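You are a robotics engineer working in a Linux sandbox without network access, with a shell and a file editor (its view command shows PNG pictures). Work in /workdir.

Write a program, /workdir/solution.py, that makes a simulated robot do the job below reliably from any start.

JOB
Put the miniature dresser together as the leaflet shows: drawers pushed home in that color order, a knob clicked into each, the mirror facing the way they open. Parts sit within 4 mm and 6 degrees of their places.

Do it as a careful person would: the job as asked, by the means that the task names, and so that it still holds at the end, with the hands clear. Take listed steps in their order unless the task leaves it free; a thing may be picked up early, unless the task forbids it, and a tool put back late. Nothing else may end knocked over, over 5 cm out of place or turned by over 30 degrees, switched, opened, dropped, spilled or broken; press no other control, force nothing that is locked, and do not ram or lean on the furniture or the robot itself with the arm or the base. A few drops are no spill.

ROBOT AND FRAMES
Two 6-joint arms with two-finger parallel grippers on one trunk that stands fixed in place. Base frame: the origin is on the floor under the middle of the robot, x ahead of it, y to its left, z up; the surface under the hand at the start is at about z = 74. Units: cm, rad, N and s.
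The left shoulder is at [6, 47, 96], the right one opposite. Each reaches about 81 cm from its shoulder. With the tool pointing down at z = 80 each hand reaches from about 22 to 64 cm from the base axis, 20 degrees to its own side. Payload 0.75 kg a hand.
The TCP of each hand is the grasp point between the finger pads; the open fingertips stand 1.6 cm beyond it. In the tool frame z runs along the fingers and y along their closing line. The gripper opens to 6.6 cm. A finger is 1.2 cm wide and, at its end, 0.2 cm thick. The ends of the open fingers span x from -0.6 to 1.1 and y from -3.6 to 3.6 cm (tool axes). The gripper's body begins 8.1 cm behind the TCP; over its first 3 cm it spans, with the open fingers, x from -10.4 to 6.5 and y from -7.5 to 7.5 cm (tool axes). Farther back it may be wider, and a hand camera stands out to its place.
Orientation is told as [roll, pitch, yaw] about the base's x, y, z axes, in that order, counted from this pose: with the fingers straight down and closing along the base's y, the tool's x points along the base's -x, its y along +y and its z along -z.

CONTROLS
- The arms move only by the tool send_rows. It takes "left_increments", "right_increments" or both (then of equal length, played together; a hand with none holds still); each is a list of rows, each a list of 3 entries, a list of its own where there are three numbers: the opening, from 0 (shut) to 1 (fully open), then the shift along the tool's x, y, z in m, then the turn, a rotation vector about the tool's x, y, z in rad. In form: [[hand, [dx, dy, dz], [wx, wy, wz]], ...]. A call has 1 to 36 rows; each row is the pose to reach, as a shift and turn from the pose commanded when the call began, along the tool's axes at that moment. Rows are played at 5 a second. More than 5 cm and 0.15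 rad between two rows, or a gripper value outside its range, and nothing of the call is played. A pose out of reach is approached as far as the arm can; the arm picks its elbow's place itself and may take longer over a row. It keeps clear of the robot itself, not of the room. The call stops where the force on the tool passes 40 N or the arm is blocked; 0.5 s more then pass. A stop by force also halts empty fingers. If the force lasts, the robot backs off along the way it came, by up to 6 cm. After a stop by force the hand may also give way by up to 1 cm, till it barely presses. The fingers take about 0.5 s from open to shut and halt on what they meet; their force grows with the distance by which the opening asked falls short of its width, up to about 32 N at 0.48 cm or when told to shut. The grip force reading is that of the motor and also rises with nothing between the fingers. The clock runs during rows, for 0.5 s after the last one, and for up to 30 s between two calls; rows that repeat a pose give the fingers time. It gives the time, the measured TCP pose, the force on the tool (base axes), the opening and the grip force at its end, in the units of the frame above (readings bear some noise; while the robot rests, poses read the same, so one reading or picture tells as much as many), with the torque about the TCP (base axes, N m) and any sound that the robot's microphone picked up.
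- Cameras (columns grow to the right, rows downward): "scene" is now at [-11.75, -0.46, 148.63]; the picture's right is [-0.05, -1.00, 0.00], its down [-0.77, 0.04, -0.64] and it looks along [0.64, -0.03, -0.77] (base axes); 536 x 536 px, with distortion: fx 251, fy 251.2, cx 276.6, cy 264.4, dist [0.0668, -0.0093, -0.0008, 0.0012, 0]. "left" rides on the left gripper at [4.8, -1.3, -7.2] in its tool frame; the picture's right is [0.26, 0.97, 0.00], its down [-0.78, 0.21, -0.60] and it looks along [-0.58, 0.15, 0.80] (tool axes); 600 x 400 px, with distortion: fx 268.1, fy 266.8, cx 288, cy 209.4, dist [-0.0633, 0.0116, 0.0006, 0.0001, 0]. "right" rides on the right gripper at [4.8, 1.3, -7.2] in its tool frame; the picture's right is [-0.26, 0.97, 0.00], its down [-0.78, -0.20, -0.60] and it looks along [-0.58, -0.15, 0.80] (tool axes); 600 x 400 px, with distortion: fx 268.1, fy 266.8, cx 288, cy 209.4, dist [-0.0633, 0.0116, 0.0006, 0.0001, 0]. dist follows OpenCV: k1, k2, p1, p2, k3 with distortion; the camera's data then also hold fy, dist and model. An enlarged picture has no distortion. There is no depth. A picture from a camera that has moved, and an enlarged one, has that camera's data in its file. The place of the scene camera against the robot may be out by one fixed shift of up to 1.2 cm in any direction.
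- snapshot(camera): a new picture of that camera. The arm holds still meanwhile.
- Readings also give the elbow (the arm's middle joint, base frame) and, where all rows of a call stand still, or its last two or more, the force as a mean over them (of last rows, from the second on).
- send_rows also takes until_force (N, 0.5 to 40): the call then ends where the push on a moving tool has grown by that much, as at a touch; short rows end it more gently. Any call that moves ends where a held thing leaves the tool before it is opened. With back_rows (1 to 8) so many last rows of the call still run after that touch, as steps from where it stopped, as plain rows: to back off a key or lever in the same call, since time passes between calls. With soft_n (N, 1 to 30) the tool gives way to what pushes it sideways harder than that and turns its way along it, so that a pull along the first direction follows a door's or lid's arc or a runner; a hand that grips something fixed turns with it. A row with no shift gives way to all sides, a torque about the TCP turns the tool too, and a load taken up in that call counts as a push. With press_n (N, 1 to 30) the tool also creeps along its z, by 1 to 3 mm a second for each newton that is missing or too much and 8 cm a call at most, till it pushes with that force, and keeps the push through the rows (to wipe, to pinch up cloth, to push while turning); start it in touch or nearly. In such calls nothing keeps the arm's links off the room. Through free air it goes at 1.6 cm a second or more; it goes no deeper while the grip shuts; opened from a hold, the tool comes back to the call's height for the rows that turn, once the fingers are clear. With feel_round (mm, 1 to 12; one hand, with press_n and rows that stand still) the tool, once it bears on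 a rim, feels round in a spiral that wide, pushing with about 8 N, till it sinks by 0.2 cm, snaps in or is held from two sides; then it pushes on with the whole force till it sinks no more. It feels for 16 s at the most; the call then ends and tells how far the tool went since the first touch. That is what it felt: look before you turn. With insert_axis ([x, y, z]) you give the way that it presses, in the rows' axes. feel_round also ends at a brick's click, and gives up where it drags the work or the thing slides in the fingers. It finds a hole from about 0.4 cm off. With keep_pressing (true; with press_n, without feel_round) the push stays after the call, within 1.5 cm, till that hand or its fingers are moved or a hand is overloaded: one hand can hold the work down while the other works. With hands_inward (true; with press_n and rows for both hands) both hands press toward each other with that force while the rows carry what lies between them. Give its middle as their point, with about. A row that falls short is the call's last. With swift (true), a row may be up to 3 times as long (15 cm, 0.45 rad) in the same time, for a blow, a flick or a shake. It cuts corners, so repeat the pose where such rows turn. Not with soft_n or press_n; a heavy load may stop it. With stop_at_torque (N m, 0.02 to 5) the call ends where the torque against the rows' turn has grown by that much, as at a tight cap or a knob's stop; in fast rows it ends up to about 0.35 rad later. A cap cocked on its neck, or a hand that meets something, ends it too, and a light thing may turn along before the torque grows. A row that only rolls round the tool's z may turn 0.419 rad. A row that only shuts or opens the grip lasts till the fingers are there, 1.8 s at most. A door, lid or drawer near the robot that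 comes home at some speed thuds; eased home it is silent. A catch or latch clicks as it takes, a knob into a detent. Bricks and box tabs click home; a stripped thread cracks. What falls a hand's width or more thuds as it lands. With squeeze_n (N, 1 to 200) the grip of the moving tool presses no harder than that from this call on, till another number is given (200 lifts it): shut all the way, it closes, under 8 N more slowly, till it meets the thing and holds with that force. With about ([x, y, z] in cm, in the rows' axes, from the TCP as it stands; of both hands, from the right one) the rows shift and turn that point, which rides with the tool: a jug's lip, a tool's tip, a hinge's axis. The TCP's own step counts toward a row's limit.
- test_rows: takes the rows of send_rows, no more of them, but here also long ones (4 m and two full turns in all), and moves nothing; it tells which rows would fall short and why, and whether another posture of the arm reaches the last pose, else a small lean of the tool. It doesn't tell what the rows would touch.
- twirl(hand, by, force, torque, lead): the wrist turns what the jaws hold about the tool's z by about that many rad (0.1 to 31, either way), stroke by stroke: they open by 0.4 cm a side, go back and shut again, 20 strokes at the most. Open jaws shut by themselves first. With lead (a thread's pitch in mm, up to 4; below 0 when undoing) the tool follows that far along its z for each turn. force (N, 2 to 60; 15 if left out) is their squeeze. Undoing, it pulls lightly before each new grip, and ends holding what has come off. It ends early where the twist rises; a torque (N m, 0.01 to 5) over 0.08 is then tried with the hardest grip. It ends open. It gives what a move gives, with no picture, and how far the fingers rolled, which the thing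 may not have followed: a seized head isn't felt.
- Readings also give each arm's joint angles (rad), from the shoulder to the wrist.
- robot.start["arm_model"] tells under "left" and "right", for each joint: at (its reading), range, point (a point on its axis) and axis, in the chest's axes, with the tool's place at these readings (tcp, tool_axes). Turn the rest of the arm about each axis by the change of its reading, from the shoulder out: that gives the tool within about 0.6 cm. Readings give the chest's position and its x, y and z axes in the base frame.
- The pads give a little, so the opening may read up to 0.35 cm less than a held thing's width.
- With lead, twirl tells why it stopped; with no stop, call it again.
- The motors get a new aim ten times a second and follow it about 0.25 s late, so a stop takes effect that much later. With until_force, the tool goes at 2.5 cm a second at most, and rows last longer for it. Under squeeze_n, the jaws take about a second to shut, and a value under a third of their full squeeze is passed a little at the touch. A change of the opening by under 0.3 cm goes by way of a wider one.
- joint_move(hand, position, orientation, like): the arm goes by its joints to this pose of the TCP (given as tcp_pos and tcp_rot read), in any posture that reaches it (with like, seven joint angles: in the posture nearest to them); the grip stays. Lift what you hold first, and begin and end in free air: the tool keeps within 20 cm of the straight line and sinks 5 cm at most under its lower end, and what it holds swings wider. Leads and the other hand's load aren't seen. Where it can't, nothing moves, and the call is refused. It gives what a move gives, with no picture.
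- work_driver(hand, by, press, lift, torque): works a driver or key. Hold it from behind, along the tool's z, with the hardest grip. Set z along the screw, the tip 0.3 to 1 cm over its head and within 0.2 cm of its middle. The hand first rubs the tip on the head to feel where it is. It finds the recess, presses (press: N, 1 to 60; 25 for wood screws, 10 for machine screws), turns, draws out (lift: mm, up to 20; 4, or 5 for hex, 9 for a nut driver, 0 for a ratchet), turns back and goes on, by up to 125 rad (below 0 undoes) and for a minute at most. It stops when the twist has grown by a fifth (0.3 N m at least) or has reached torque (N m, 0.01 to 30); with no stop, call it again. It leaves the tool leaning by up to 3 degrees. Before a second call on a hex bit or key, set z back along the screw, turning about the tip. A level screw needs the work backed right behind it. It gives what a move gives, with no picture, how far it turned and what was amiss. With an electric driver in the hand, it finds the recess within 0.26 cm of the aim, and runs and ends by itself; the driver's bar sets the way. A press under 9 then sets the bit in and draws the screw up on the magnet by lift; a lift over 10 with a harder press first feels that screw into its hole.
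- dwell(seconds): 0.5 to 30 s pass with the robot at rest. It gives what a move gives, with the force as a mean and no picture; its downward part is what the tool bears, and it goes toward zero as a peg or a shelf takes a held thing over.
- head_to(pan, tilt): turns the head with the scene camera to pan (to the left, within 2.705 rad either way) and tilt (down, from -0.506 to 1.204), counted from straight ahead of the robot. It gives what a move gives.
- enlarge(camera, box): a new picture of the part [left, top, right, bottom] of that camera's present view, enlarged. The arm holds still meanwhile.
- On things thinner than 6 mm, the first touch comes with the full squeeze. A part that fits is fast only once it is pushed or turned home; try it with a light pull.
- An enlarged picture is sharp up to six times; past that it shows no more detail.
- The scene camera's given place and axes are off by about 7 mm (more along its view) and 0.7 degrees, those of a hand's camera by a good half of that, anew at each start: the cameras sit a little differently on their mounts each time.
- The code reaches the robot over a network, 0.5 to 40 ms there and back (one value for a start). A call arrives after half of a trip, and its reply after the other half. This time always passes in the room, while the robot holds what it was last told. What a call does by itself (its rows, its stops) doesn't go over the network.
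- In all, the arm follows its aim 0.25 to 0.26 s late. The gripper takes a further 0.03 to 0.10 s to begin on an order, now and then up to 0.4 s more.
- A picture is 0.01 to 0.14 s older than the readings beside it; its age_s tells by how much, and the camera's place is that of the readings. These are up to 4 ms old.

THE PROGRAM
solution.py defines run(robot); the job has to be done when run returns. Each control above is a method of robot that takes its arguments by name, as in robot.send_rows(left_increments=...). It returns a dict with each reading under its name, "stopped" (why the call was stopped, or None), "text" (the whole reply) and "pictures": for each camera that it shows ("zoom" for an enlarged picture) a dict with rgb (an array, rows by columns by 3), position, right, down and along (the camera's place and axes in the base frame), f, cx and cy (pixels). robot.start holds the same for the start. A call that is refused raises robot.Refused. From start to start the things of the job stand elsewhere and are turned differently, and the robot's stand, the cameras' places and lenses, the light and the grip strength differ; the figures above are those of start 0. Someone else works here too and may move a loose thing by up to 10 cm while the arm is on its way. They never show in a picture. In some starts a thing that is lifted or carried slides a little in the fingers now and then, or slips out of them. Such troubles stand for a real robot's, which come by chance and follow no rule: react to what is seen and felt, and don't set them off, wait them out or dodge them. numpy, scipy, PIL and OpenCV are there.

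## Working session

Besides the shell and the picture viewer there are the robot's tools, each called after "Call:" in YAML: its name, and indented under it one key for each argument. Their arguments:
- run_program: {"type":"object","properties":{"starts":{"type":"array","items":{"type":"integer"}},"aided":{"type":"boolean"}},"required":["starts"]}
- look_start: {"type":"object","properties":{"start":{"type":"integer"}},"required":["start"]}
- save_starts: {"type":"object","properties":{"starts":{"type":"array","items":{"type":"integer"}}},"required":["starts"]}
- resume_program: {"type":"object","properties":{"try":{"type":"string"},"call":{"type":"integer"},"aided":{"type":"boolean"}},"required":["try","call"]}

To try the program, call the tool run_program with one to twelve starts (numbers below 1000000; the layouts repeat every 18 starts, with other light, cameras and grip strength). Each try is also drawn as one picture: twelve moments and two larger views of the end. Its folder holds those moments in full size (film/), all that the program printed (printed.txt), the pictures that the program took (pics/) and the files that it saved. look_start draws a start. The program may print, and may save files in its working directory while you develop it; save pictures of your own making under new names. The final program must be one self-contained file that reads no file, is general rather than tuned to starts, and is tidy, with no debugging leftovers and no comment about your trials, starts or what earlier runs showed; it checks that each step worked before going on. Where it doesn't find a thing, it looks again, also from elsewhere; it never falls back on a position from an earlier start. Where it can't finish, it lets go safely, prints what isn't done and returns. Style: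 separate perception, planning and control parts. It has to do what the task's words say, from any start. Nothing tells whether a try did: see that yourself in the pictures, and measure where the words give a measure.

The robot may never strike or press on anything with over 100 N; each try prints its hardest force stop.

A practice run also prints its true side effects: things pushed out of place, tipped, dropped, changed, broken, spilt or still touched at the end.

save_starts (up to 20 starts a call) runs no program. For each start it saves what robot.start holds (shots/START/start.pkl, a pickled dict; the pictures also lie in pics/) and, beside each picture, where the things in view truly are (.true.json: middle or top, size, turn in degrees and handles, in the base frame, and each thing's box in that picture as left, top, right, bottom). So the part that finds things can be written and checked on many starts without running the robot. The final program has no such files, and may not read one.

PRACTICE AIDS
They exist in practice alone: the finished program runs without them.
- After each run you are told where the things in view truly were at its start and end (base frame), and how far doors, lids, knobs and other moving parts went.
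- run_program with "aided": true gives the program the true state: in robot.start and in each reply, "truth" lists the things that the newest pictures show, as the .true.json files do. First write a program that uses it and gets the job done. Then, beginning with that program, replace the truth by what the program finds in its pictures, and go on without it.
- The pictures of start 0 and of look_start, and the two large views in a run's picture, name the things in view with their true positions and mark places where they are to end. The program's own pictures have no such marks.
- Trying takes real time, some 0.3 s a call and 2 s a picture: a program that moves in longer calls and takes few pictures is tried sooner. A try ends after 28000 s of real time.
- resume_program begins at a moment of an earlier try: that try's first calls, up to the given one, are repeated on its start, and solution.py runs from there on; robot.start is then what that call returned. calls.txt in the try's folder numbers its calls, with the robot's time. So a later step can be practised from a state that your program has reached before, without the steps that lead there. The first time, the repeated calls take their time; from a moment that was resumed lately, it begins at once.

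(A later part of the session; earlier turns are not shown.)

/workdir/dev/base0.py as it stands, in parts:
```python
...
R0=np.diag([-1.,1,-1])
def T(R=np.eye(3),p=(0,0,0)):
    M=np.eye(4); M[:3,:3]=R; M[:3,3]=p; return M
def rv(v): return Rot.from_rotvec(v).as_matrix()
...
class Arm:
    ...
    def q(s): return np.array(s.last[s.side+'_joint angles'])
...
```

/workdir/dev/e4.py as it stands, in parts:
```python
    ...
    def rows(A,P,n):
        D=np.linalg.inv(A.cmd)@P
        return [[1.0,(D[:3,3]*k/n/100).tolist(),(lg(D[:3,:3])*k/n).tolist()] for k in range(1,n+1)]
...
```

```bash
cd /workdir && cat > dev/t1.py <<'E'
import pickle,numpy as np
exec(open('dev/base0.py').read())
for s in (1,7):
    st=pickle.load(open(f'shots/{s}/start.pkl','rb'))
    for side in ('left','right'):
        m=st['arm_model'][side]
        if s==1:
            for k in m:
                if side=='right' or k not in('at','range','point','axis'): print(side,k,m[k])
print([k for k in st.keys()])
print({k:(v if k!='rgb' else v.shape) for k,v in st['pictures']['right'].items()})
d=pickle.load(open('runs/007_start1/log.pkl','rb'))
print(d['log'][-1]['text'])
print({k:(v if k!='rgb' else v.shape) for k,v in d['shots'][0]['pic'].items()})
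C=np.array([pickle.load(open(f'shots/{s}/start.pkl','rb'))['chest position'] for s in range(18)]); print(C.min(0),C.max(0))
# nominal fk
def Rx(a): return rv([a,0,0])
def Ry(a): return rv([0,a,0])
def Rz(a): return rv([0,0,a])
def fk(q,s,P):
    A=Rz(-s*np.pi/2*0-s*0)
    yaw=-q[0]*s
    R=Rz(yaw); p=np.array([6,47*s,96.])
    p=p+R@Ry(q[1])@np.array([P[0],0,P[1]])
    R=R@Ry(q[1]+q[3]-np.pi/2)
    p=p+R@np.array([P[2],0,0])
    R=R@Rx(q[4]*P[4])@Ry(q[5])@Rx(q[6]*P[5])
    return p+R@np.array([P[3],0,0]),R
for sgn in ((1,1),(1,-1),(-1,1),(-1,-1)):
  for side,s in (('left',1),('right',-1)):
    E=[];W=[]
    for l in d['log']:
        p,R=fk(l[side+'_joint angles'],s,[6,30,30,20,*sgn])
        Rt=Rot.from_euler('xyz',l[side+'_tcp_rot']).as_matrix()@R0
        E.append(p-l[side+'_tcp_pos']); W.append(R.T@Rt)
    print(sgn,side,np.mean(E,0),np.std(E,0),np.mean(W,0).round(2).tolist())
E
python dev/t1.py
```

```text
left slides [False, False, False, False, False, False, False]
left tcp [27.35, 9.43, 9.23]
left tool_axes [[-0.9999, 0.0042, 0.0106], [0.0044, 0.9998, 0.0189], [-0.0105, 0.019, -0.9998]]
right at [0.88541, 0.18082, 0.0, 1.3638, 0.00052, 1.61932, 0.87912]
right range [[-3.05433, 3.05433], [-1.81514, 1.22173], [0.0, 0.0], [0.03491, 3.10669], [-3.05433, 3.05433], [-1.8326, 2.19911], [-3.05433, 3.05433]]
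right point [[6.0, -47.0, -4.8], [6.0, -47.0, 0.0], [6.0, -47.0, 0.0], [13.12, -38.29, 28.44], [25.78, -22.81, 28.96], [32.11, -15.07, 29.23], [31.95, -15.25, 18.75]]
right axis [[0.0, 0.0, 1.0], [-0.7742, 0.633, 0.0], [0.0, 0.0, 0.0], [-0.7742, 0.633, 0.0], [0.6328, 0.7739, 0.0262], [-0.7742, 0.633, 0.0006], [-0.0145, -0.0168, -0.9998]]
right slides [False, False, False, False, False, False, False]
right tcp [31.82, -15.41, 9.26]
right tool_axes [[-0.9999, -0.0053, 0.0138], [-0.0055, 0.9998, -0.0168], [-0.0137, -0.0168, -0.9998]]
['stopped', 'text', 't', 'left_tcp_pos', 'left_tcp_rot', 'left_ft_force', 'left_moment', 'left_gripper_width', 'left_grip_force', 'left_joint angles', 'left_elbow', 'right_tcp_pos', 'right_tcp_rot', 'right_ft_force', 'right_moment', 'right_gripper_width', 'right_grip_force', 'right_joint angles', 'right_elbow', 'chest position', 'chest axes', 'head pan, tilt', 'pictures', 'arm_model']
{'position': array([ 21.05, -11.58, 117.78]), 'right': array([ 0.252,  0.968, -0.018]), 'down': array([ 0.782, -0.193,  0.593]), 'along': array([ 0.57 , -0.164, -0.805]), 'f': 268.1, 'cx': 288.0, 'cy': 209.4, 'fy': 266.8, 'dist': array([-0.063,  0.012,  0.001,  0.   ,  0.   ]), 'model': 'radial', 'age_s': 0.037, 'rgb': (400, 600, 3)}
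t: 162.1
left_tcp_pos: [25.92, 40.06, 109.17]
left_tcp_rot: [0.011, 0.03, -0.012]
left_ft_force: [0.5, 0.0, -5.4]
left_moment: [0.05, -0.1, -0.12]
left_gripper_width: 6.6
left_grip_force: 0.0
left_joint angles: [0.337, -0.463, 0.0, 1.911, -0.002, 1.724, 0.323]
left_elbow: [-1.6, 49.69, 125.51]
right_tcp_pos: [25.98, -40.0, 109.64]
right_tcp_rot: [-0.004, 0.015, 0.001]
right_ft_force: [0.4, 0.4, -0.4]
right_moment: [-0.01, 0.02, 0.02]
right_gripper_width: 6.6
right_grip_force: 0.1
right_joint angles: [0.335, -0.468, 0.0, 1.901, 0.002, 1.726, 0.333]
right_elbow: [-1.8, -49.7, 125.5]
chest position: [-0.01, 0.01, 95.99]
chest axes: [[1.0, 0.0, 0.0], [0.0, 1.0, 0.0], [0.0, 0.0, 1.0]]
head pan, tilt: [0.0, 0.901]
{'position': array([-11.89,  -0.  , 148.42]), 'right': array([ 0., -1.,  0.]), 'down': array([-0.783,  0.   , -0.622]), 'along': array([ 0.622,  0.   , -0.783]), 'f': 847.2, 'cx': 65.2, 'cy': 269.0, 'age_s': 0.023, 'rgb': (536, 536, 3)}
[-0.02 -0.02 95.96] [ 0.02  0.02 96.02]
(1, 1) left [-0.914  2.19  -0.003] [6.775 7.517 0.025] [[-0.08, 0.04, 0.86], [-0.38, 0.45, -0.04], [-0.58, -0.38, 0.08]]
(1, 1) right [ 0.031  0.036 -0.007] [0.028 0.029 0.031] [[0.0, -0.0, 1.0], [0.0, 1.0, 0.0], [-1.0, 0.0, 0.0]]
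(1, -1) left [-0.914  2.19  -0.003] [6.775 7.517 0.025] [[-0.08, 0.04, 0.86], [-0.01, 0.84, -0.04], [-0.89, 0.01, -0.04]]
(1, -1) right [ 0.031  0.036 -0.007] [0.028 0.029 0.031] [[0.0, -0.0, 1.0], [0.33, 0.43, -0.0], [-0.43, 0.33, 0.0]]
(-1, 1) left [ 0.03  -0.023 -0.003] [0.021 0.026 0.025] [[0.0, 0.0, 1.0], [-0.32, 0.56, -0.0], [-0.56, -0.32, 0.0]]
(-1, 1) right [ 0.68  -0.831 -0.007] [9.053 6.176 0.031] [[0.04, -0.03, 0.85], [-0.23, 0.69, 0.04], [-0.74, -0.22, -0.03]]
(-1, -1) left [ 0.03  -0.023 -0.003] [0.021 0.026 0.025] [[0.0, 0.0, 1.0], [-0.0, 1.0, -0.0], [-1.0, -0.0, 0.0]]
(-1, -1) right [ 0.68  -0.831 -0.007] [9.053 6.176 0.031] [[0.04, -0.03, 0.85], [0.25, 0.26, 0.03], [-0.41, 0.25, -0.04]]
```

```bash
cd /workdir
cat > dev/maps.py <<'E'
import json,glob,pickle,numpy as np,cv2,os
def truth(s):
    out=[]
    fs=glob.glob(f'/workdir/shots/{s}/pics/*.true.json')
    L=[t for f in fs for t in json.load(open(f))['things']]
    p=f'/workdir/runs/006_start{s}/survey.pkl'
    if os.path.exists(p):
        t=pickle.load(open(p,'rb'))['truth']; L+=t if isinstance(t,list) else t['things']
    for t in L:
        if not any(u['name']==t['name'] and np.linalg.norm(np.array(u['centre'])-t['centre'])<1 for u in out): out.append(t)
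    return out
if __name__=='__main__':
    K=4; ims=[]
    col={'blue':(160,60,20),'teal':(140,140,0),'green':(130,220,140),'cream':(190,230,240),'knob':(0,100,255),'dresser top':(40,40,140),'miniature':(30,30,110),'shelf':(40,140,190),'mirror':(0,100,255),'key':(128,128,128)}
    for s in range(18):
        im=np.full((50*K,110*K,3),255,np.uint8); P=lambda x,y:(int((55-y)*K),int((68-x)*K))
        for x in range(20,70,10): cv2.line(im,P(x,-55),P(x,55),(220,220,220))
        for y in range(-50,60,10): cv2.line(im,P(18,y),P(68,y),(220,220,220) if y else (150,150,150))
        for t in truth(s):
            c=[v for k,v in col.items() if k in t['name']]
            if not c: continue
            a=np.radians(t['yaw']); R=np.array([[np.cos(a),-np.sin(a)],[np.sin(a),np.cos(a)]]); w,d=t['size'][:2]
            if 'shelf' in t['name']: d=.5
            pts=np.array([[-w,-d],[w,-d],[w,d],[-w,d]])/2@R.T+t['centre'][:2]
            cv2.fillConvexPoly(im,np.array([P(*p) for p in pts]),c[0])
            if 'mini' in t['name']: cv2.line(im,P(*pts[0]),P(*pts[1]),(0,255,0),2)
            if 'knob' in t['name'] and t['tilt']>20: cv2.circle(im,P(*t['centre'][:2]),8,(255,0,0))
        cv2.putText(im,str(s),(3,16),0,.6,(0,0,0),2); cv2.rectangle(im,(0,0),(110*K-1,50*K-1),0); ims.append(im)
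    cv2.imwrite('/workdir/v/a.png',np.vstack([np.hstack(ims[i:i+3]) for i in range(0,18,3)]))
E
python dev/maps.py
```

```text
(no output)
```

View /workdir/v/a.png

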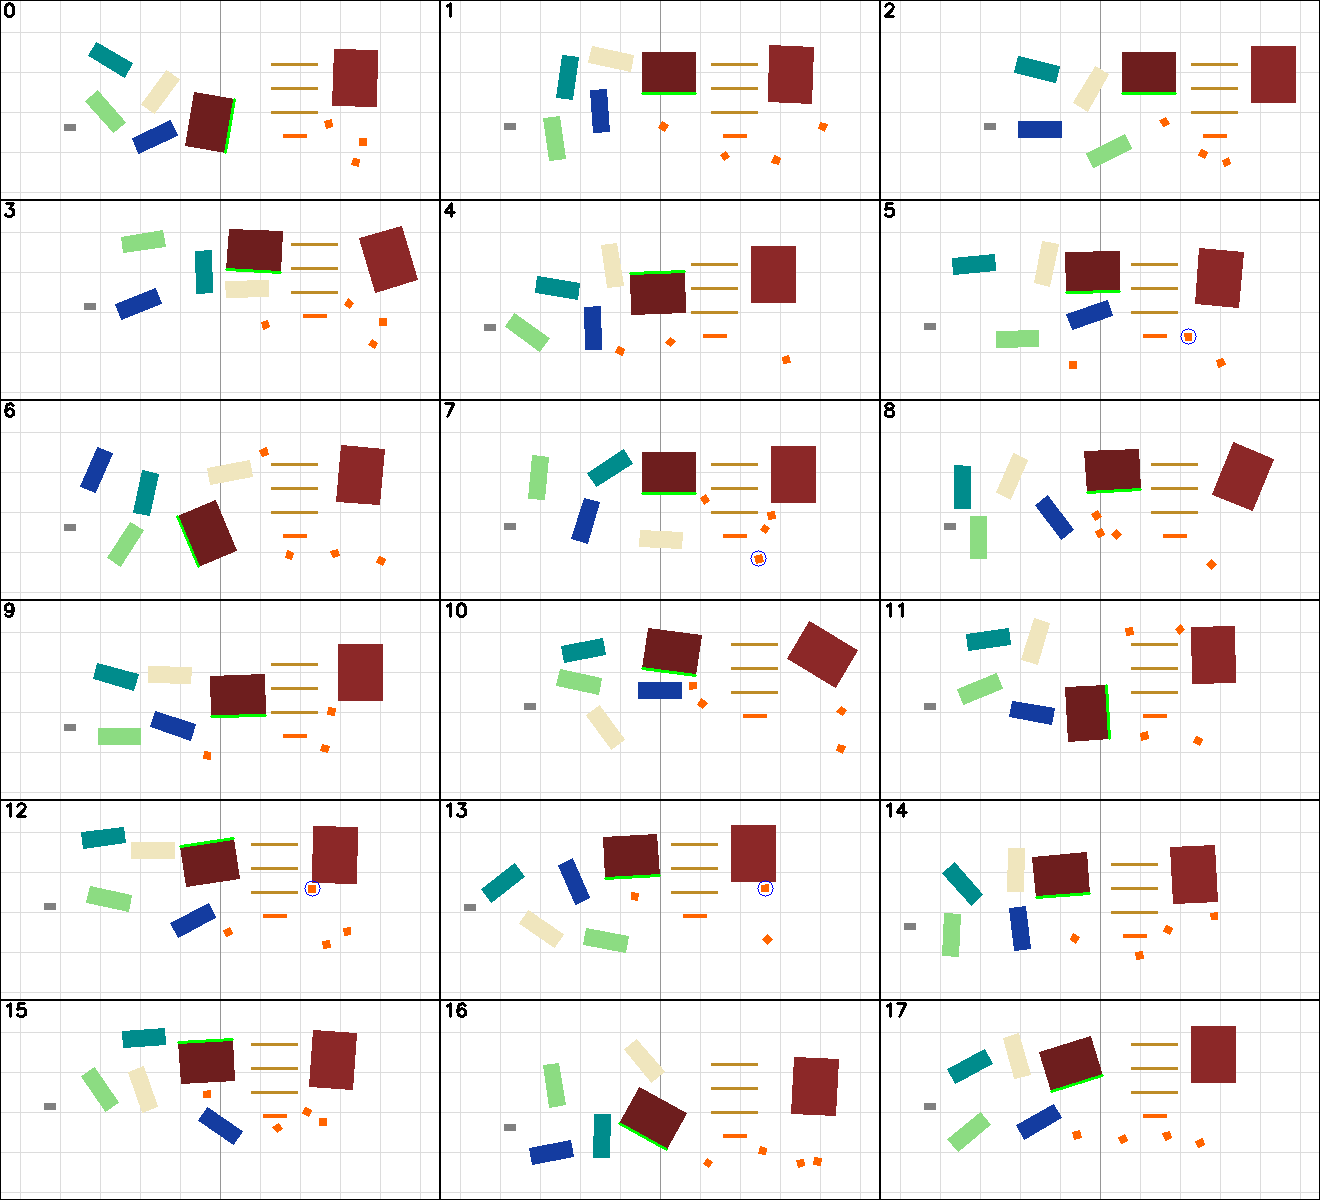

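```bash
mkdir -p /workdir/src && cd /workdir && cat > src/a_geometry.py <<'E'
import itertools
import math

import cv2
import numpy as np
from scipy.spatial import ConvexHull
from scipy.spatial.transform import Rotation

# ======================================================================================
# Geometry (centimetres and radians; poses are 4 x 4 matrices in the base frame)
# ======================================================================================

X, Y, Z = np.eye(3)
TABLE = 74.0


def unit(v):
    v = np.asarray(v, float)
    return v / (np.linalg.norm(v, axis=-1, keepdims=True) + 1e-12)


def norm(v):
    return float(np.linalg.norm(v))


def skew(v):
    return np.array([[0, -v[2], v[1]], [v[2], 0, -v[0]], [-v[1], v[0], 0]], float)


def turn(vector):
    """Rotation matrix of a rotation vector."""
    angle = norm(vector)
    if angle < 1e-12:
        return np.eye(3)
    k = skew(np.asarray(vector) / angle)
    return np.eye(3) + math.sin(angle) * k + (1 - math.cos(angle)) * k @ k


def turn_vector(matrix):
    return cv2.Rodrigues(np.ascontiguousarray(matrix[:3, :3], float))[0].ravel()


def pose(rotation=None, position=(0, 0, 0)):
    matrix = np.eye(4)
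    if rotation is not None:
        matrix[:3, :3] = rotation
    matrix[:3, 3] = position
    return matrix


def shift(x=0.0, y=0.0, z=0.0):
    return pose(None, (x, y, z))


def spin(axis, angle):
    return pose(turn(np.asarray(axis) * angle))


def inverse(matrix):
    return pose(matrix[:3, :3].T, -matrix[:3, :3].T @ matrix[:3, 3])


def apply(matrix, points):
    return np.asarray(points) @ matrix[:3, :3].T + matrix[:3, 3]


def frame(z_axis, x_hint, position=(0, 0, 0)):
    """Pose with this z axis and an x axis as near to the hint as can be."""
    z_axis = unit(z_axis)
    x_axis = unit(np.asarray(x_hint, float) - z_axis * np.dot(x_hint, z_axis))
    return pose(np.c_[x_axis, np.cross(z_axis, x_axis), z_axis], position)


def moved(matrix, step):
    """The pose shifted by step[:3] and turned about its own origin by step[3:] (base axes)."""
    return pose(turn(step[3:]) @ matrix[:3, :3], matrix[:3, 3] + step[:3])


def difference(target, source):
    """The step for which moved(source, step) is the target."""
    return np.r_[target[:3, 3] - source[:3, 3], turn_vector(target[:3, :3] @ source[:3, :3].T)]


def gap(a, b):
    """Distance and angle between two poses."""
    step = difference(a, b)
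    return norm(step[:3]), norm(step[3:])


def line(start, end, step=1.5, turn_step=0.1):
    """Poses along the straight way from start (left out) to end."""
    delta = difference(end, start)
    count = max(1, math.ceil(max(norm(delta[:3]) / step, norm(delta[3:]) / turn_step)))
    return [moved(start, delta * k / count) for k in range(1, count + 1)]


def heading(vector):
    return math.atan2(vector[1], vector[0])


def wrap(angle):
    return (angle + np.pi) % (2 * np.pi) - np.pi


# ======================================================================================
# Arm kinematics
# ======================================================================================

UPPER_ARM, ELBOW_OFFSET, FOREARM, HAND = math.hypot(6, 30), math.atan2(6, 30), 30.0, 20.0
FLANGE = np.array([[0, 0, 1], [0, 1, 0], [-1, 0, 0]], float)
TOOL_DOWN = np.diag([-1.0, 1.0, -1.0])
JOINT_LOW = np.array([-2.9, -1.7, ELBOW_OFFSET + 0.2, -2.95, 0.2, -2.95])
JOINT_HIGH = np.array([2.9, 1.15, 2.95, 2.95, 2.1, 2.95])


def axis_turns(axis, angles):
    """Rotation matrices about a base axis (0, 1 or 2) for an array of angles."""
    cos, sin = np.cos(angles), np.sin(angles)
    i, j = (axis + 1) % 3, (axis + 2) % 3
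    out = np.zeros(np.shape(angles) + (3, 3))
    out[..., axis, axis] = 1
    out[..., i, i], out[..., j, j], out[..., i, j], out[..., j, i] = cos, cos, -sin, sin
    return out


class Kinematics:
    """Closed-form kinematics of one arm. All methods take single postures or arrays of them."""

    def __init__(self, side, chest):
        self.side = side
        self.sign = 1.0 if side == "right" else -1.0
        self.shoulder = np.asarray(chest, float) + (6.0, -47.0 * self.sign, 0.0)

    def from_reading(self, angles):
        s = self.sign
        return np.asarray(angles, float)[[0, 1, 3, 4, 5, 6]] * (s, 1, 1, s, 1, s)

    def to_reading(self, q):
        s = self.sign
        return np.insert(q * (s, 1, 1, s, 1, s), 2, 0.0)

    def links(self, q):
        """Elbow point, wrist point, tool pose and the six joint axes."""
        q = np.asarray(q, float)
        waist = axis_turns(2, q[..., 0])
        elbow = self.shoulder + waist @ axis_turns(1, q[..., 1]) @ (6.0, 0.0, 30.0)
        forearm = waist @ axis_turns(1, q[..., 1] + q[..., 2] - np.pi / 2)
        wrist = elbow + FOREARM * forearm[..., 0]
        rolled = forearm @ axis_turns(0, q[..., 3])
        hand = rolled @ axis_turns(1, q[..., 4]) @ axis_turns(0, q[..., 5])
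        tool = np.zeros(q.shape[:-1] + (4, 4))
        tool[..., :3, :3], tool[..., :3, 3], tool[..., 3, 3] = hand @ FLANGE, wrist + HAND * hand[..., 0], 1
        axes = np.stack([waist[..., 2], waist[..., 1], waist[..., 1], forearm[..., 0], rolled[..., 1], hand[..., 0]], -2)
        return elbow, wrist, tool, axes

    def tool(self, q):
        return self.links(q)[2]

    def jacobian(self, q):
        elbow, wrist, tool, axes = self.links(q)
        pivots = np.array([self.shoulder, self.shoulder, elbow, wrist, wrist, wrist])
        return np.c_[np.cross(axes, tool[:3, 3] - pivots), axes].T

    def solve(self, tool):
        """Joint angles for tool poses (elbow up, wrist bent forward) and whether they are within reach."""
        tool = np.asarray(tool, float)
        wrist = tool[..., :3, 3] - HAND * tool[..., :3, 2] - self.shoulder
        out, up = np.hypot(wrist[..., 0], wrist[..., 1]), wrist[..., 2]
        cos = (out ** 2 + up ** 2 - UPPER_ARM ** 2 - FOREARM ** 2) / (2 * UPPER_ARM * FOREARM)
        bend = np.arccos(np.clip(cos, -1, 1))
        lean = np.arctan2(out, up) - np.arctan2(FOREARM * np.sin(bend), UPPER_ARM + FOREARM * np.cos(bend))
        waist = np.arctan2(wrist[..., 1], wrist[..., 0])
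        forearm = axis_turns(2, waist) @ axis_turns(1, lean + bend - np.pi / 2)
        m = np.swapaxes(forearm, -1, -2) @ tool[..., :3, :3] @ FLANGE.T
        q = np.stack([waist, lean - ELBOW_OFFSET, bend + ELBOW_OFFSET, np.arctan2(m[..., 1, 0], -m[..., 2, 0]),
                      np.arccos(np.clip(m[..., 0, 0], -1, 1)), np.arctan2(m[..., 0, 1], m[..., 0, 2])], -1)
        return q, ((q > JOINT_LOW) & (q < JOINT_HIGH)).all(-1)
E
cat > dev/t2.py <<'E'
exec(open('/workdir/src/a_geometry.py').read())
import pickle
np.set_printoptions(precision=1,suppress=True,linewidth=170)
d=pickle.load(open('runs/003_start1/log.pkl','rb'))
log=d['log'] if isinstance(d,dict) else d
prev={}
for l in log:
    s=l['side']; K=Kinematics(s,[0,0,96]); q=K.from_reading(l[s+'_joint angles'])
    P=pose(Rotation.from_euler('xyz',l[s+'_tcp_rot']).as_matrix()@TOOL_DOWN,l[s+'_tcp_pos'])
    q2,ok=K.solve(P); qc,_=K.solve(l['cmd'])
    p=prev.get(s,(q2,qc)); prev[s]=(q2,qc)
    print(s[0],l['tag'][:6].ljust(6),'%5.1f'%l['t'],'dcmd',(qc-p[1])*1e3,'dq',(q2-p[0])*1e3,'lag',(qc-q2)*1e3)
E
python dev/t2.py | cut -c1-190 | head -60
```

```text
l rows     2.4 dcmd [0. 0. 0. 0. 0. 0.] dq [0. 0. 0. 0. 0. 0.] lag [-7.3 -4.8  2.7  9.8  5.2 -2.7]
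r rows     3.7 dcmd [0. 0. 0. 0. 0. 0.] dq [0. 0. 0. 0. 0. 0.] lag [ 5.2 -6.8  6.9 -1.2  1.5  8.1]
r jm       6.2 dcmd [  659.7   605.6   207.3 -1541.1   -83.8  -263.7] dq [  660.7   604.5   218.  -1533.5   -86.2  -248.8] lag [ 4.2 -5.7 -3.8 -8.8  3.9 -6.8]
r rows     8.1 dcmd [-252.8  254.3  -52.9 -191.6 -164.3  211.4] dq [-245.9  257.1  -39.9 -194.8 -163.2  204.7] lag [ -2.7  -8.5 -16.9  -5.6   2.9  -0.1]
r rows    10.8 dcmd [341.9  61.3 -38.3 269.7 210.7  17. ] dq [162.1  14.7  -1.7 127.3  99.   12.1] lag [177.   38.  -53.5 136.9 114.6   4.7]
r step0   11.8 dcmd [-3.3 -0.4  1.  -2.6 -2.1  0.4] dq [-0.2  0.6  0.2 -0.2 -0.1 -1.2] lag [173.9  37.  -52.7 134.4 112.6   6.3]
r step0   12.7 dcmd [-3.4 -0.4  0.9 -2.6 -2.1  0.3] dq [-0.   0.3  0.3 -0.   0.   0.6] lag [170.6  36.3 -52.1 131.8 110.5   6. ]
r step0   13.6 dcmd [-3.4 -0.4  0.9 -2.6 -2.1  0.3] dq [-2.5  0.9 -0.5 -2.1 -1.5  0.5] lag [169.7  35.1 -50.7 131.2 109.9   5.8]
r step0   14.6 dcmd [-3.4 -0.4  0.9 -2.6 -2.1  0.3] dq [-3.9 -0.7  1.1 -3.2 -2.3  0.5] lag [170.3  35.4 -50.9 131.8 110.2   5.7]
r step0   15.5 dcmd [-3.4 -0.4  0.9 -2.7 -2.1  0.3] dq [-2.3  0.5 -1.2 -1.8 -1.4 -0.6] lag [169.3  34.5 -48.9 130.9 109.5   6.6]
r step0   16.5 dcmd [-3.4 -0.3  0.9 -2.7 -2.1  0.3] dq [-4.9  0.2  0.7 -3.1 -2.3 -0. ] lag [170.8  34.  -48.7 131.4 109.6   7. ]
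r step0   17.4 dcmd [-3.4 -0.3  0.8 -2.7 -2.1  0.3] dq [-1.4  0.3 -0.2 -1.1 -0.8  0.1] lag [168.8  33.4 -47.7 129.9 108.4   7.1]
r step0   18.4 dcmd [-3.4 -0.3  0.8 -2.7 -2.1  0.3] dq [-4.8  0.4 -1.1 -3.9 -2.9 -0.5] lag [170.2  32.6 -45.8 131.1 109.2   7.9]
r step0   19.3 dcmd [ 3.4  0.3 -0.8  2.7  2.1 -0.3] dq [-0.2  0.3 -0.1 -0.2 -0.1  0.2] lag [173.8  32.6 -46.5 133.9 111.4   7.5]
r step0   20.2 dcmd [ 3.4  0.3 -0.8  2.7  2.1 -0.3] dq [-0.   0.5 -0.2  1.6  1.2  0.3] lag [177.2  32.5 -47.2 135.  112.3   6.9]
r step0   21.2 dcmd [ 3.4  0.3 -0.9  2.7  2.1 -0.3] dq [ 0.7 -0.4  1.   2.1  1.6  0.5] lag [179.9  33.2 -49.  135.5 112.7   6. ]
r step0   22.1 dcmd [ 3.4  0.4 -0.9  2.7  2.1 -0.3] dq [ 1.8 -0.2  1.1  1.4  1.1  0.8] lag [181.4  33.8 -51.  136.8 113.7   4.9]
r step0   23.1 dcmd [ 3.4  0.4 -0.9  2.6  2.1 -0.3] dq [ 4.2 -0.1 -0.8  3.4  2.4 -1. ] lag [180.6  34.3 -51.1 136.  113.3   5.5]
r step0   24.0 dcmd [ 3.4  0.4 -0.9  2.6  2.1 -0.3] dq [1.6 0.6 0.8 1.2 1.  1.4] lag [182.4  34.1 -52.9 137.4 114.4   3.8]
r step0   25.0 dcmd [ 3.4  0.4 -0.9  2.6  2.1 -0.3] dq [ 4.4  1.  -2.   3.6  2.6 -1. ] lag [181.3  33.5 -51.8 136.4 113.9   4.5]
r step0   25.9 dcmd [ 3.3  0.4 -1.   2.6  2.1 -0.4] dq [ 4.6 -0.6  1.   3.7  2.7  0.3] lag [180.1  34.5 -53.8 135.4 113.3   3.9]
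r step0   26.9 dcmd [ 3.3  0.4 -1.   2.6  2.1 -0.4] dq [ 0.   0.3 -0.1 -0.   0.   0.2] lag [183.4  34.6 -54.7 138.  115.4   3.3]
r step0   27.8 dcmd [ 3.3  0.4 -1.   2.6  2.1 -0.4] dq [ 0.2 -0.7  2.3 -1.5 -1.   1.6] lag [186.6  35.8 -58.  142.1 118.5   1.3]
r step0   28.7 dcmd [ 3.3  0.4 -1.   2.6  2.1 -0.4] dq [ 0.2  0.1  0.4  0.2  0.2 -1.5] lag [189.7  36.1 -59.5 144.6 120.4   2.5]
r step0   29.7 dcmd [ 3.3  0.4 -1.1  2.6  2.1 -0.4] dq [0. 0. 0. 0. 0. 0.] lag [193.   36.6 -60.6 147.2 122.5   2.1]
r step0   30.6 dcmd [ 3.3  0.5 -1.1  2.6  2.1 -0.4] dq [ 0.2  0.3 -0.1  0.2  0.1  0.2] lag [196.1  36.8 -61.6 149.6 124.5   1.5]
r step0   31.6 dcmd [ 3.3  0.5 -1.1  2.6  2.1 -0.4] dq [-0.   0.1  0.4 -0.   0.   0.5] lag [199.5  37.2 -63.1 152.2 126.5   0.6]
r step0   32.5 dcmd [ 3.3  0.5 -1.1  2.6  2.1 -0.4] dq [ 0.2 -0.   0.   0.2  0.1  0. ] lag [202.5  37.6 -64.3 154.7 128.5   0.2]
r step0   33.5 dcmd [ 3.3  0.5 -1.2  2.6  2.1 -0.4] dq [ 0.2 -0.5  0.6  0.2  0.1  0.1] lag [205.6  38.6 -66.  157.1 130.5  -0.3]
r step0   34.4 dcmd [-3.3 -0.5  1.2 -2.6 -2.1  0.4] dq [0. 0. 0. 0. 0. 0.] lag [202.3  38.1 -64.9 154.5 128.4   0.1]
r step0   35.4 dcmd [-3.3 -0.5  1.1 -2.6 -2.1  0.4] dq [ 0.   0.2 -0.5  0.  -0.  -0.3] lag [199.   37.4 -63.2 151.9 126.3   0.8]
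r step0   36.3 dcmd [-3.3 -0.5  1.1 -2.6 -2.1  0.4] dq [-0.9  0.4  0.2 -4.  -2.9  0.7] lag [196.6  36.6 -62.3 153.3 127.1   0.5]
r step0   37.2 dcmd [-3.3 -0.5  1.1 -2.6 -2.1  0.4] dq [-4.9  0.3  0.3 -4.  -2.8  0.7] lag [198.1  35.8 -61.6 154.6 127.8   0.2]
r step0   38.2 dcmd [-3.3 -0.4  1.1 -2.6 -2.1  0.4] dq [-1.6 -0.7  0.5 -1.3 -1.  -0.1] lag [196.4  36.  -61.  153.3 126.7   0.7]
r step0   39.1 dcmd [-3.3 -0.4  1.  -2.6 -2.1  0.4] dq [-4.3  1.5 -2.5 -1.8 -1.4 -3. ] lag [197.4  34.1 -57.4 152.5 126.    4.1]
r step0   40.1 dcmd [-3.3 -0.4  1.  -2.6 -2.1  0.4] dq [-3.5 -0.3  1.4 -2.9 -2.   1.1] lag [197.6  34.  -57.7 152.8 125.9   3.3]
r step0   41.0 dcmd [-3.3 -0.4  1.  -2.6 -2.1  0.4] dq [-2.1 -0.5  0.8 -3.3 -2.4  0.3] lag [196.3  34.2 -57.5 153.5 126.3   3.4]
r step1   42.0 dcmd [-0.5  3.  -7.2 -0.7  0.2 -4.3] dq [-1.3  0.9 -3.3  0.7  0.3 -0.4] lag [197.2  36.3 -61.5 152.1 126.1  -0.5]
r step1   42.9 dcmd [-0.5  3.  -7.3 -0.7  0.2 -4.3] dq [-0.   1.3 -6.6  0.2 -0.3 -1.3] lag [196.7  37.9 -62.1 151.2 126.6  -3.5]
r step1   43.9 dcmd [-0.4  3.  -7.3 -0.7  0.2 -4.3] dq [-0.   3.9 -6.6  0.1 -0.1 -2.7] lag [196.3  37.1 -62.8 150.4 126.9  -5.1]
r step1   44.8 dcmd [-0.4  3.  -7.3 -0.7  0.2 -4.3] dq [-0.3  1.1 -5.4 -0.  -0.4 -4.3] lag [196.2  39.1 -64.8 149.8 127.5  -5.1]
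r step1   45.7 dcmd [-0.4  3.1 -7.4 -0.7  0.2 -4.3] dq [ 0.7  4.6 -7.2 -0.6  1.9 -4.6] lag [195.1  37.6 -65.  149.6 125.8  -4.9]
r step1   46.7 dcmd [-0.4  3.1 -7.4 -0.7  0.2 -4.4] dq [-0.9  2.  -6.6 -0.6 -0.8 -2.5] lag [195.6  38.6 -65.8 149.5 126.7  -6.7]
r step1   47.6 dcmd [-0.4  3.1 -7.4 -0.7  0.2 -4.4] dq [  0.1   4.7 -10.3   0.3  -0.2  -5.6] lag [195.   37.  -62.9 148.5 127.1  -5.4]
r step1   48.6 dcmd [-0.4  3.1 -7.5 -0.7  0.2 -4.4] dq [-0.1  3.2 -6.1  0.1 -0.2 -4.9] lag [194.7  36.9 -64.3 147.7 127.4  -4.9]
r step1   49.5 dcmd [ 0.4 -3.1  7.5  0.7 -0.2  4.4] dq [-0.2  0.2 -0.5 -0.2 -0.1 -0.3] lag [195.3  33.6 -56.3 148.5 127.4  -0.2]
r step1   50.5 dcmd [ 0.4 -3.1  7.4  0.7 -0.2  4.4] dq [-0.   0.1  0.4 -0.   0.   0.5] lag [195.8  30.4 -49.3 149.3 127.2   3.7]
r step1   51.4 dcmd [ 0.4 -3.1  7.4  0.7 -0.2  4.4] dq [-0.1  0.4  2.8 -0.2  0.1 -0.8] lag [196.3  26.9 -44.6 150.2 127.    8.8]
r step1   52.3 dcmd [ 0.4 -3.1  7.4  0.7 -0.2  4.3] dq [ 0.3 -1.1 12.1  1.  -0.9  5.9] lag [196.5  25.  -49.3 149.9 127.6   7.2]
r step1   53.3 dcmd [ 0.4 -3.   7.3  0.7 -0.2  4.3] dq [-0.2  0.4  5.7 -0.4  0.2  4.1] lag [197.1  21.5 -47.7 151.  127.3   7.5]
r step1   54.2 dcmd [ 0.4 -3.   7.3  0.7 -0.2  4.3] dq [-0.   0.3  6.5  0.5  0.9  4.8] lag [197.6  18.2 -46.9 151.2 126.2   7. ]
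r step1   55.2 dcmd [ 0.5 -3.   7.3  0.7 -0.2  4.3] dq [-0.1 -0.9  8.5  0.1 -1.8  4.5] lag [198.1  16.1 -48.1 151.8 127.9   6.7]
r step1   56.1 dcmd [ 0.5 -3.   7.2  0.7 -0.2  4.3] dq [-0.2 -1.   5.2 -0.3  0.1  3.3] lag [198.7  14.1 -46.1 152.9 127.6   7.8]
r step1   57.1 dcmd [ 0.5 -3.   7.2  0.7 -0.2  4.3] dq [-0.5 -4.   9.9 -0.7 -0.   3.9] lag [199.7  15.1 -48.7 154.3 127.4   8.1]
r step1   58.0 dcmd [ 0.5 -2.9  7.2  0.7 -0.2  4.3] dq [ 0.  -1.1  5.7 -0.2  0.2  4.6] lag [200.1  13.2 -47.2 155.2 127.    7.8]
r step1   59.0 dcmd [ 0.5 -2.9  7.2  0.7 -0.2  4.3] dq [-0.3 -4.5  8.4 -0.4  0.   3.9] lag [200.8  14.8 -48.4 156.3 126.8   8.2]
r step1   59.9 dcmd [ 0.5 -2.9  7.1  0.7 -0.2  4.2] dq [-0.1  0.   4.1 -0.3  0.1  6.1] lag [201.5  11.9 -45.4 157.3 126.5   6.4]
r step1   60.8 dcmd [ 0.5 -2.9  7.1  0.7 -0.2  4.2] dq [-0.6 -2.9  5.  -0.6 -0.3  2.1] lag [202.6  11.9 -43.2 158.7 126.6   8.5]
r step1   61.8 dcmd [ 0.5 -2.9  7.1  0.7 -0.2  4.2] dq [ 0.1 -4.2 10.7 -1.  -0.2  6.5] lag [202.9  13.3 -46.9 160.4 126.6   6.3]
r step1   62.7 dcmd [ 0.5 -2.8  7.   0.7 -0.2  4.2] dq [ 0.2 -4.   7.8  0.   0.3  3.8] lag [203.2  14.5 -47.6 161.1 126.1   6.7]Exception ignored on flushing sys.stdout:
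BrokenPipeError: [Errno 32] Broken pipe
```

```bash
cd /workdir && cat > dev/t2.py <<'E'
exec(open('/workdir/src/a_geometry.py').read())
import pickle
np.set_printoptions(precision=2,suppress=True,linewidth=170)
for run in ('007_start1','007_start7'):
  log=pickle.load(open(f'runs/{run}/log.pkl','rb'))['log']
  for side in ('right','left'):
    prev=None; rows=[]
    for l in log:
        if l['side']!=side: continue
        K=Kinematics(side,[0,0,96]); q=K.from_reading(l[side+'_joint angles'])
        P=pose(Rotation.from_euler('xyz',l[side+'_tcp_rot']).as_matrix()@TOOL_DOWN,l[side+'_tcp_pos'])
        J=K.jacobian(q); lag=np.linalg.solve(J,difference(l['cmd'],P))
        el,wr,tool,ax=K.links(q); piv=np.array([K.shoulder,K.shoulder,el,wr,wr,wr])
        g=np.zeros(6)
        for j in range(6):
            for m,c,first in ((.8,(K.shoulder+el)/2+.3*(el-K.shoulder),1),(.7,(el+wr)/2,2),(.9,wr+tool[:3,2]*9,5)):
                if j<=first: g[j]+=ax[j]@np.cross(c-piv[j],[0,0,-9.8*m])/100
        if prev is not None and l['tag']=='jm' and abs(np.sin(q[4]))>.3: rows.append((lag*1e3,np.sign(q-prev),g,abs(q-prev)))
        prev=q
    L,D,G,M=[np.array(a) for a in zip(*rows)]
    print(run,side,len(L))
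    for j in range(6):
        k=M[:,j]>.05
        A=np.c_[D[k,j],G[k,j],np.ones(k.sum())]; x=np.linalg.lstsq(A,L[k,j],rcond=None)[0]
        print('  j',j,'band,grav,const',x,'res',(A@x-L[k,j]).std().round(1),'g range',G[k,j].min().round(1),G[k,j].max().round(1))
E
python dev/t2.py
```

```text
007_start1 right 20
  j 0 band,grav,const [4.38 0.   0.15] res 1.5 g range 0.0 0.0
  j 1 band,grav,const [  5.02   1.6  -16.17] res 12.1 g range 0.5 9.4
  j 2 band,grav,const [  10.92   67.71 -267.97] res 20.6 g range 3.3 4.0
  j 3 band,grav,const [  2.61 -11.32  -3.09] res 4.0 g range -0.4 0.4
  j 4 band,grav,const [  2.9  -40.61   6.71] res 10.9 g range -0.3 0.6
  j 5 band,grav,const [8.78 0.   1.59] res 12.1 g range -0.0 0.0
007_start1 left 16
  j 0 band,grav,const [ 3.41  0.   -0.37] res 2.0 g range 0.0 0.0
  j 1 band,grav,const [10.09 -3.06  2.39] res 1.5 g range 1.6 6.7
  j 2 band,grav,const [ 8.   -3.1   1.07] res 1.6 g range 3.4 4.0
  j 3 band,grav,const [ 3.98 -8.79  0.66] res 3.3 g range -0.5 0.5
  j 4 band,grav,const [ 2.73 -4.02  0.9 ] res 2.8 g range -0.3 0.4
  j 5 band,grav,const [ 5.35  0.   -0.07] res 5.4 g range -0.0 0.0
007_start7 right 20
  j 0 band,grav,const [ 3.58  0.   -0.55] res 2.0 g range 0.0 0.0
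  j 1 band,grav,const [  6.11   1.15 -14.63] res 12.9 g range 0.5 9.4
  j 2 band,grav,const [  10.07   68.25 -268.94] res 20.7 g range 3.3 4.0
  j 3 band,grav,const [ 0.4  -2.45 -4.42] res 12.3 g range -0.4 0.4
  j 4 band,grav,const [  2.12 -42.62   5.88] res 12.4 g range -0.3 0.6
  j 5 band,grav,const [10.06 -0.    3.82] res 16.5 g range -0.0 0.0
007_start7 left 16
  j 0 band,grav,const [5.75 0.   0.1 ] res 1.7 g range 0.0 0.0
  j 1 band,grav,const [ 9.23 -3.38  3.67] res 1.8 g range 1.6 6.7
  j 2 band,grav,const [ 9.48 -1.51 -4.17] res 1.8 g range 3.4 4.0
  j 3 band,grav,const [  4.94 -10.75   0.46] res 3.1 g range -0.5 0.5
  j 4 band,grav,const [ 3.35 -7.13 -0.25] res 3.0 g range -0.3 0.4
  j 5 band,grav,const [ 5.55 -0.    1.07] res 4.3 g range -0.0 0.0
```

```bash
cd /workdir && cat > dev/arm1.py <<'E'

import pickle
np.set_printoptions(precision=2,suppress=True,linewidth=170)
LOG=[]
class Arm:
    BAND=np.array([4.5,11,8,5,3.5,6])*1e-3
    SAG=np.array([0,-2.7,-2.7,-9,-6,0])*1e-3
    def __init__(s,robot,side):
        s.robot,s.side=robot,side; s.kin=Kinematics(side,robot.start['chest position']); s.opening=1.0
        s.take(robot.start); s.aim=s.q.copy(); s.way=np.zeros(6); s.bias=np.zeros(6)
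    def take(s,r):
        s.reply=r
        s.tool=pose(Rotation.from_euler('xyz',r[s.side+'_tcp_rot']).as_matrix()@TOOL_DOWN,r[s.side+'_tcp_pos'])
        q=s.kin.from_reading(r[s.side+'_joint angles'])
        s.q=q; s.width=r[s.side+'_gripper_width']; s.force=np.array(r.get(s.side+'_mean force',r[s.side+'_ft_force']))
    def sag(s,q):
        el,wr,tool,ax=s.kin.links(q); sh=s.kin.shoulder; piv=[sh,sh,el,wr,wr,wr]; g=np.zeros(6)
        for m,c,last in ((.8,sh+.8*(el-sh),1),(.7,(el+wr)/2,2),(.9,wr+tool[:3,2]*9,4)):
            for j in range(1,last+1): g[j]+=ax[j]@np.cross(c-piv[j],[0,0,-.098*m])
        return g*s.SAG
    def rows(s,aims):
        inv=inverse(s.kin.tool(s.aim)); out=[]
        for a in aims:
            d=inv@s.kin.tool(a); out.append([float(s.opening),(d[:3,3]/100).tolist(),turn_vector(d).tolist()])
        return out
    def plan(s,path,hold=0):
        path=np.array(path); steps=np.diff(np.vstack([s.q,path]),axis=0); aims=[]
        for q,d in zip(path,steps):
            s.way=np.where(abs(d)>4e-4,np.sign(d),s.way); aims.append(q+s.sag(q)+s.bias+s.way*s.BAND)
        return aims+[aims[-1]]*hold
    def play(s,aims,tag='',**kw):
        for i in range(0,len(aims),36):
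            part=aims[i:i+36]; r=s.robot.send_rows(**{s.side+'_increments':s.rows(part)},**kw)
            s.aim=part[-1].copy(); s.take(r)
            LOG.append(dict(tag=tag,side=s.side,aim=s.aim.copy(),q=s.q.copy(),way=s.way.copy(),sag=s.sag(s.q),text=r['text']))
            if r['stopped'] or 'reach' in r['text']: print('!!',tag,r['stopped'],r['text'][:300]); s.aim=s.q.copy(); break
        return r
    def poses(s,ps,hold=0,**kw):
        q,ok=s.kin.solve(np.array(ps))
        if not ok.all(): print('unreachable',kw.get('tag'),q[~ok][0])
        return s.play(s.plan(q,hold),**kw)
    def go(s,P,step=3,ts=.11,**kw): return s.poses(line(s.tool,P,step,ts),**kw)
    def joints(s,P,**kw):
        q,ok=s.kin.solve(P); assert ok,q
        T=s.kin.tool(s.q+np.linspace(0,1,60)[:,None]*(q-s.q)); g=np.array([gap(a,b) for a,b in zip(T,T[1:])]).max(0)*59
        n=int(max(g[0]/3.8,g[1]/.115))+1
        return s.play(s.plan(s.q+np.arange(1,n+1)[:,None]/n*(q-s.q)),**kw)
    def grip(s,o,n=1,**kw):
        s.opening=o; return s.play([s.aim]*n,tag='grip',**kw)
    def settle(s,P,n=2):
        q,_=s.kin.solve(P)
        for _ in range(n):
            e=q-s.q; d=gap(P,s.tool)
            if d[0]<.06 and d[1]<.006: break
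            w=np.where(abs(e)>1e-3,np.sign(e),s.way)
            a=s.aim+np.where(abs(e)>1e-3,e,0)+(w-s.way)*s.BAND*.9; s.way=w
            s.play([a],tag='settle'); print('  settle %.2f %.3f ->'%d,'%.2f %.3f'%gap(P,s.tool))
        s.bias=s.aim-s.q-s.sag(s.q)-s.way*s.BAND
def truth(r,name=''):
    t=r.get('truth',[]); t=t['things'] if isinstance(t,dict) else t
    return [u for u in t if name in u['name']]
def zoom_at(robot,cam,p,P,h):
    d=np.array(P)-p['position']; z=d@p['along']; u,v=p['cx']+p['f']*(d@p['right'])/z,p['cy']+p['f']*(d@p['down'])/z
    H,W=p['rgb'].shape[:2]; w=h*W/H; u=np.clip(u,w,W-w); v=np.clip(v,h,H-h)
    return robot.enlarge(camera=cam,box=[int(u-w),int(v-h),int(u+w),int(v+h)])
E
cat > dev/e6.py <<'E'

def run(robot):
    R,L=Arm(robot,'right'),Arm(robot,'left')
    L.joints(pose(TOOL_DOWN,[26,38,110])); robot.head_to(pan=0.0,tilt=0.9)
    p=robot.snapshot(camera='scene')['pictures']['scene']
    def look(tag):
        r=zoom_at(robot,'scene',p,[40,-2,88],75); print(tag,'t',r['t'],[(u['centre'],u['yaw'],u['tilt'],u['foot_top_z']) for u in truth(r,'miniature')],'tcp',R.tool[:3,3],R.width,R.force)
    # knob out of the way
    G=frame(-Z+.3*Y,X,[36.4,-.9,77.0]); R.opening=.7
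    R.joints(G@shift(z=-14)); R.go(G@shift(z=-2)); R.settle(G@shift(z=-2)); R.go(G,step=1); R.grip(0); print('knob',R.width)
    R.go(shift(z=10)@G); R.go(shift(-10,-20,10)@G); R.go(shift(-10,-20,.3)@G); R.grip(.5); R.go(shift(-10,-20,18)@G)
    C=pose(turn(-Z*np.pi/2),[49.8,-2.2,74]); g=frame(Y,-Z,[5.85,-3.8,15.3])
    corners=np.array(list(itertools.product((-6.7,6.7),(-5.1,5.1),(0,23.4))))
    G=C@g; R.opening=.6
    print(R.kin.solve(G))
    R.joints(shift(-6,0,14)@G); R.go(G@shift(z=-5)); R.settle(G@shift(z=-5)); look('pre'); R.go(G,step=1.5); R.grip(0); look('gripped')
    def at(a,x0,h):
        M=spin(Y,a)@pose(C[:3,:3]); c=apply(M,corners)
        return shift(x0-c[:,0].min(),-2.2,74+h-c[:,2].min())@M
    for k in range(2):
        R.go(shift(z=4)@G,step=1,hold=4); up=R.force[2]; R.go(shift(z=2)@G,step=1,hold=4); print('weight',up,R.force[2])
    look('lifted')
    R.go(at(0,34,2)@g,step=2)
    R.poses([at(a,34-8*a/1.57,2)@g for a in np.linspace(0,.8,10)]); look('half')
    R.poses([at(a,34-8*a/1.57,2)@g for a in np.linspace(.8,1.571,10)]); look('lying high')
    R.go(at(1.571,26,-.3)@g,step=.7); look('down'); R.grip(.6); R.go(R.tool@shift(z=-6)); look('released')
    r=robot.snapshot(camera='right'); pics=[r['pictures']['right']]
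    for k in range(2):
        G=R.tool.copy(); R.go(shift(z=2)@G,step=1,hold=4); up=R.force[2]; R.go(G,step=1,hold=4); print('empty',up,R.force[2])
    t=time.time() if 0 else robot.dwell(seconds=.5)['t']
    A=R.kin.tool(R.aim); r=robot.joint_move(hand='right',position=A[:3,3].tolist(),orientation=Rotation.from_matrix(A[:3,:3]@TOOL_DOWN).as_euler('xyz').tolist()); print('null jm',r['t']-t, R.tool[:3,3]); R.take(r); print(R.tool[:3,3])
    # views of the lying carcass
    for A,pos,tg in ((R,[30,-14,98],[38,-2,82]),(R,[42,-16,98],[38,-2,82]),(L,[30,12,99],[36,-2,82]),(L,[44,12,99],[40,-2,82])):
        d=unit(np.array(tg)-pos); z=unit(d+.25*unit(Z-d*d[2])*-1); P=frame(z,-Z,pos)
        try: A.joints(P)
        except AssertionError as e: print(e); continue
        r=robot.snapshot(camera=A.side); pics.append(dict(r['pictures'][A.side],q=A.q,side=A.side))
        r=robot.enlarge(camera=A.side,box=[150,0,450,200]); pics.append(dict(r['pictures']['zoom'],q=A.q,side=A.side))
        if pos[0]>40: A.joints(pose(TOOL_DOWN,[26,-30*A.kin.sign,108]))
    r=zoom_at(robot,'scene',p,[38,-2,80],55); pics.append(r['pictures']['zoom'])
    pickle.dump(dict(log=LOG,pics=pics,truth=r['truth']),open('log.pkl','wb'))
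E
cat src/a_geometry.py dev/arm1.py dev/e6.py > solution.py; python - <<'E'
exec(open('/workdir/solution.py').read())
K=Kinematics('right',[0,0,96])
C=pose(turn(-Z*np.pi/2),[49.8,-2.2,74]); g=frame(Y,-Z,[5.85,-3.8,15.3])
corners=np.array(list(itertools.product((-6.7,6.7),(-5.1,5.1),(0,23.4))))
def at(a,x0,h):
    M=spin(Y,a)@pose(C[:3,:3]); c=apply(M,corners)
    return shift(x0-c[:,0].min(),-2.2,74+h-c[:,2].min())@M
print((C@g)[:3],K.solve(C@g),K.solve(shift(-6,0,14)@C@g))
for a in np.linspace(0,1.57,5): P=at(a,34-8*a/1.57,2)@g; print(P[:3,3],K.solve(P))
print(K.solve(frame(-Z+.3*Y,X,[36.4,-.9,77.0])@shift(z=-14)))
E
```

```text
[[ 0.   -0.    1.   46.  ]
 [ 0.    1.    0.   -8.05]
 [-1.    0.    0.   89.3 ]] (array([ 1.1 ,  0.78,  1.7 , -1.96,  1.29,  2.54]), np.True_) (array([ 1.23,  0.4 ,  1.81, -1.78,  1.3 ,  2.24]), np.True_)
[35.3  -8.05 91.3 ] (array([ 1.34,  0.66,  1.88, -1.77,  1.44,  2.55]), np.True_)
[39.05 -8.05 93.54] (array([ 1.21,  0.45,  1.81, -1.47,  1.05,  2.17]), np.True_)
[41.73 -8.05 93.11] (array([ 1.06,  0.42,  1.62, -0.92,  0.89,  1.59]), np.True_)
[42.63 -8.05 90.08] (array([ 0.93,  0.53,  1.39, -0.37,  1.01,  1.1 ]), np.True_)
[41.3  -8.05 84.91] (array([ 0.83,  0.72,  1.19, -0.  ,  1.24,  0.83]), np.True_)
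(array([ 0.87,  0.48,  1.44,  0.22,  1.01, -2.37]), np.True_)
```

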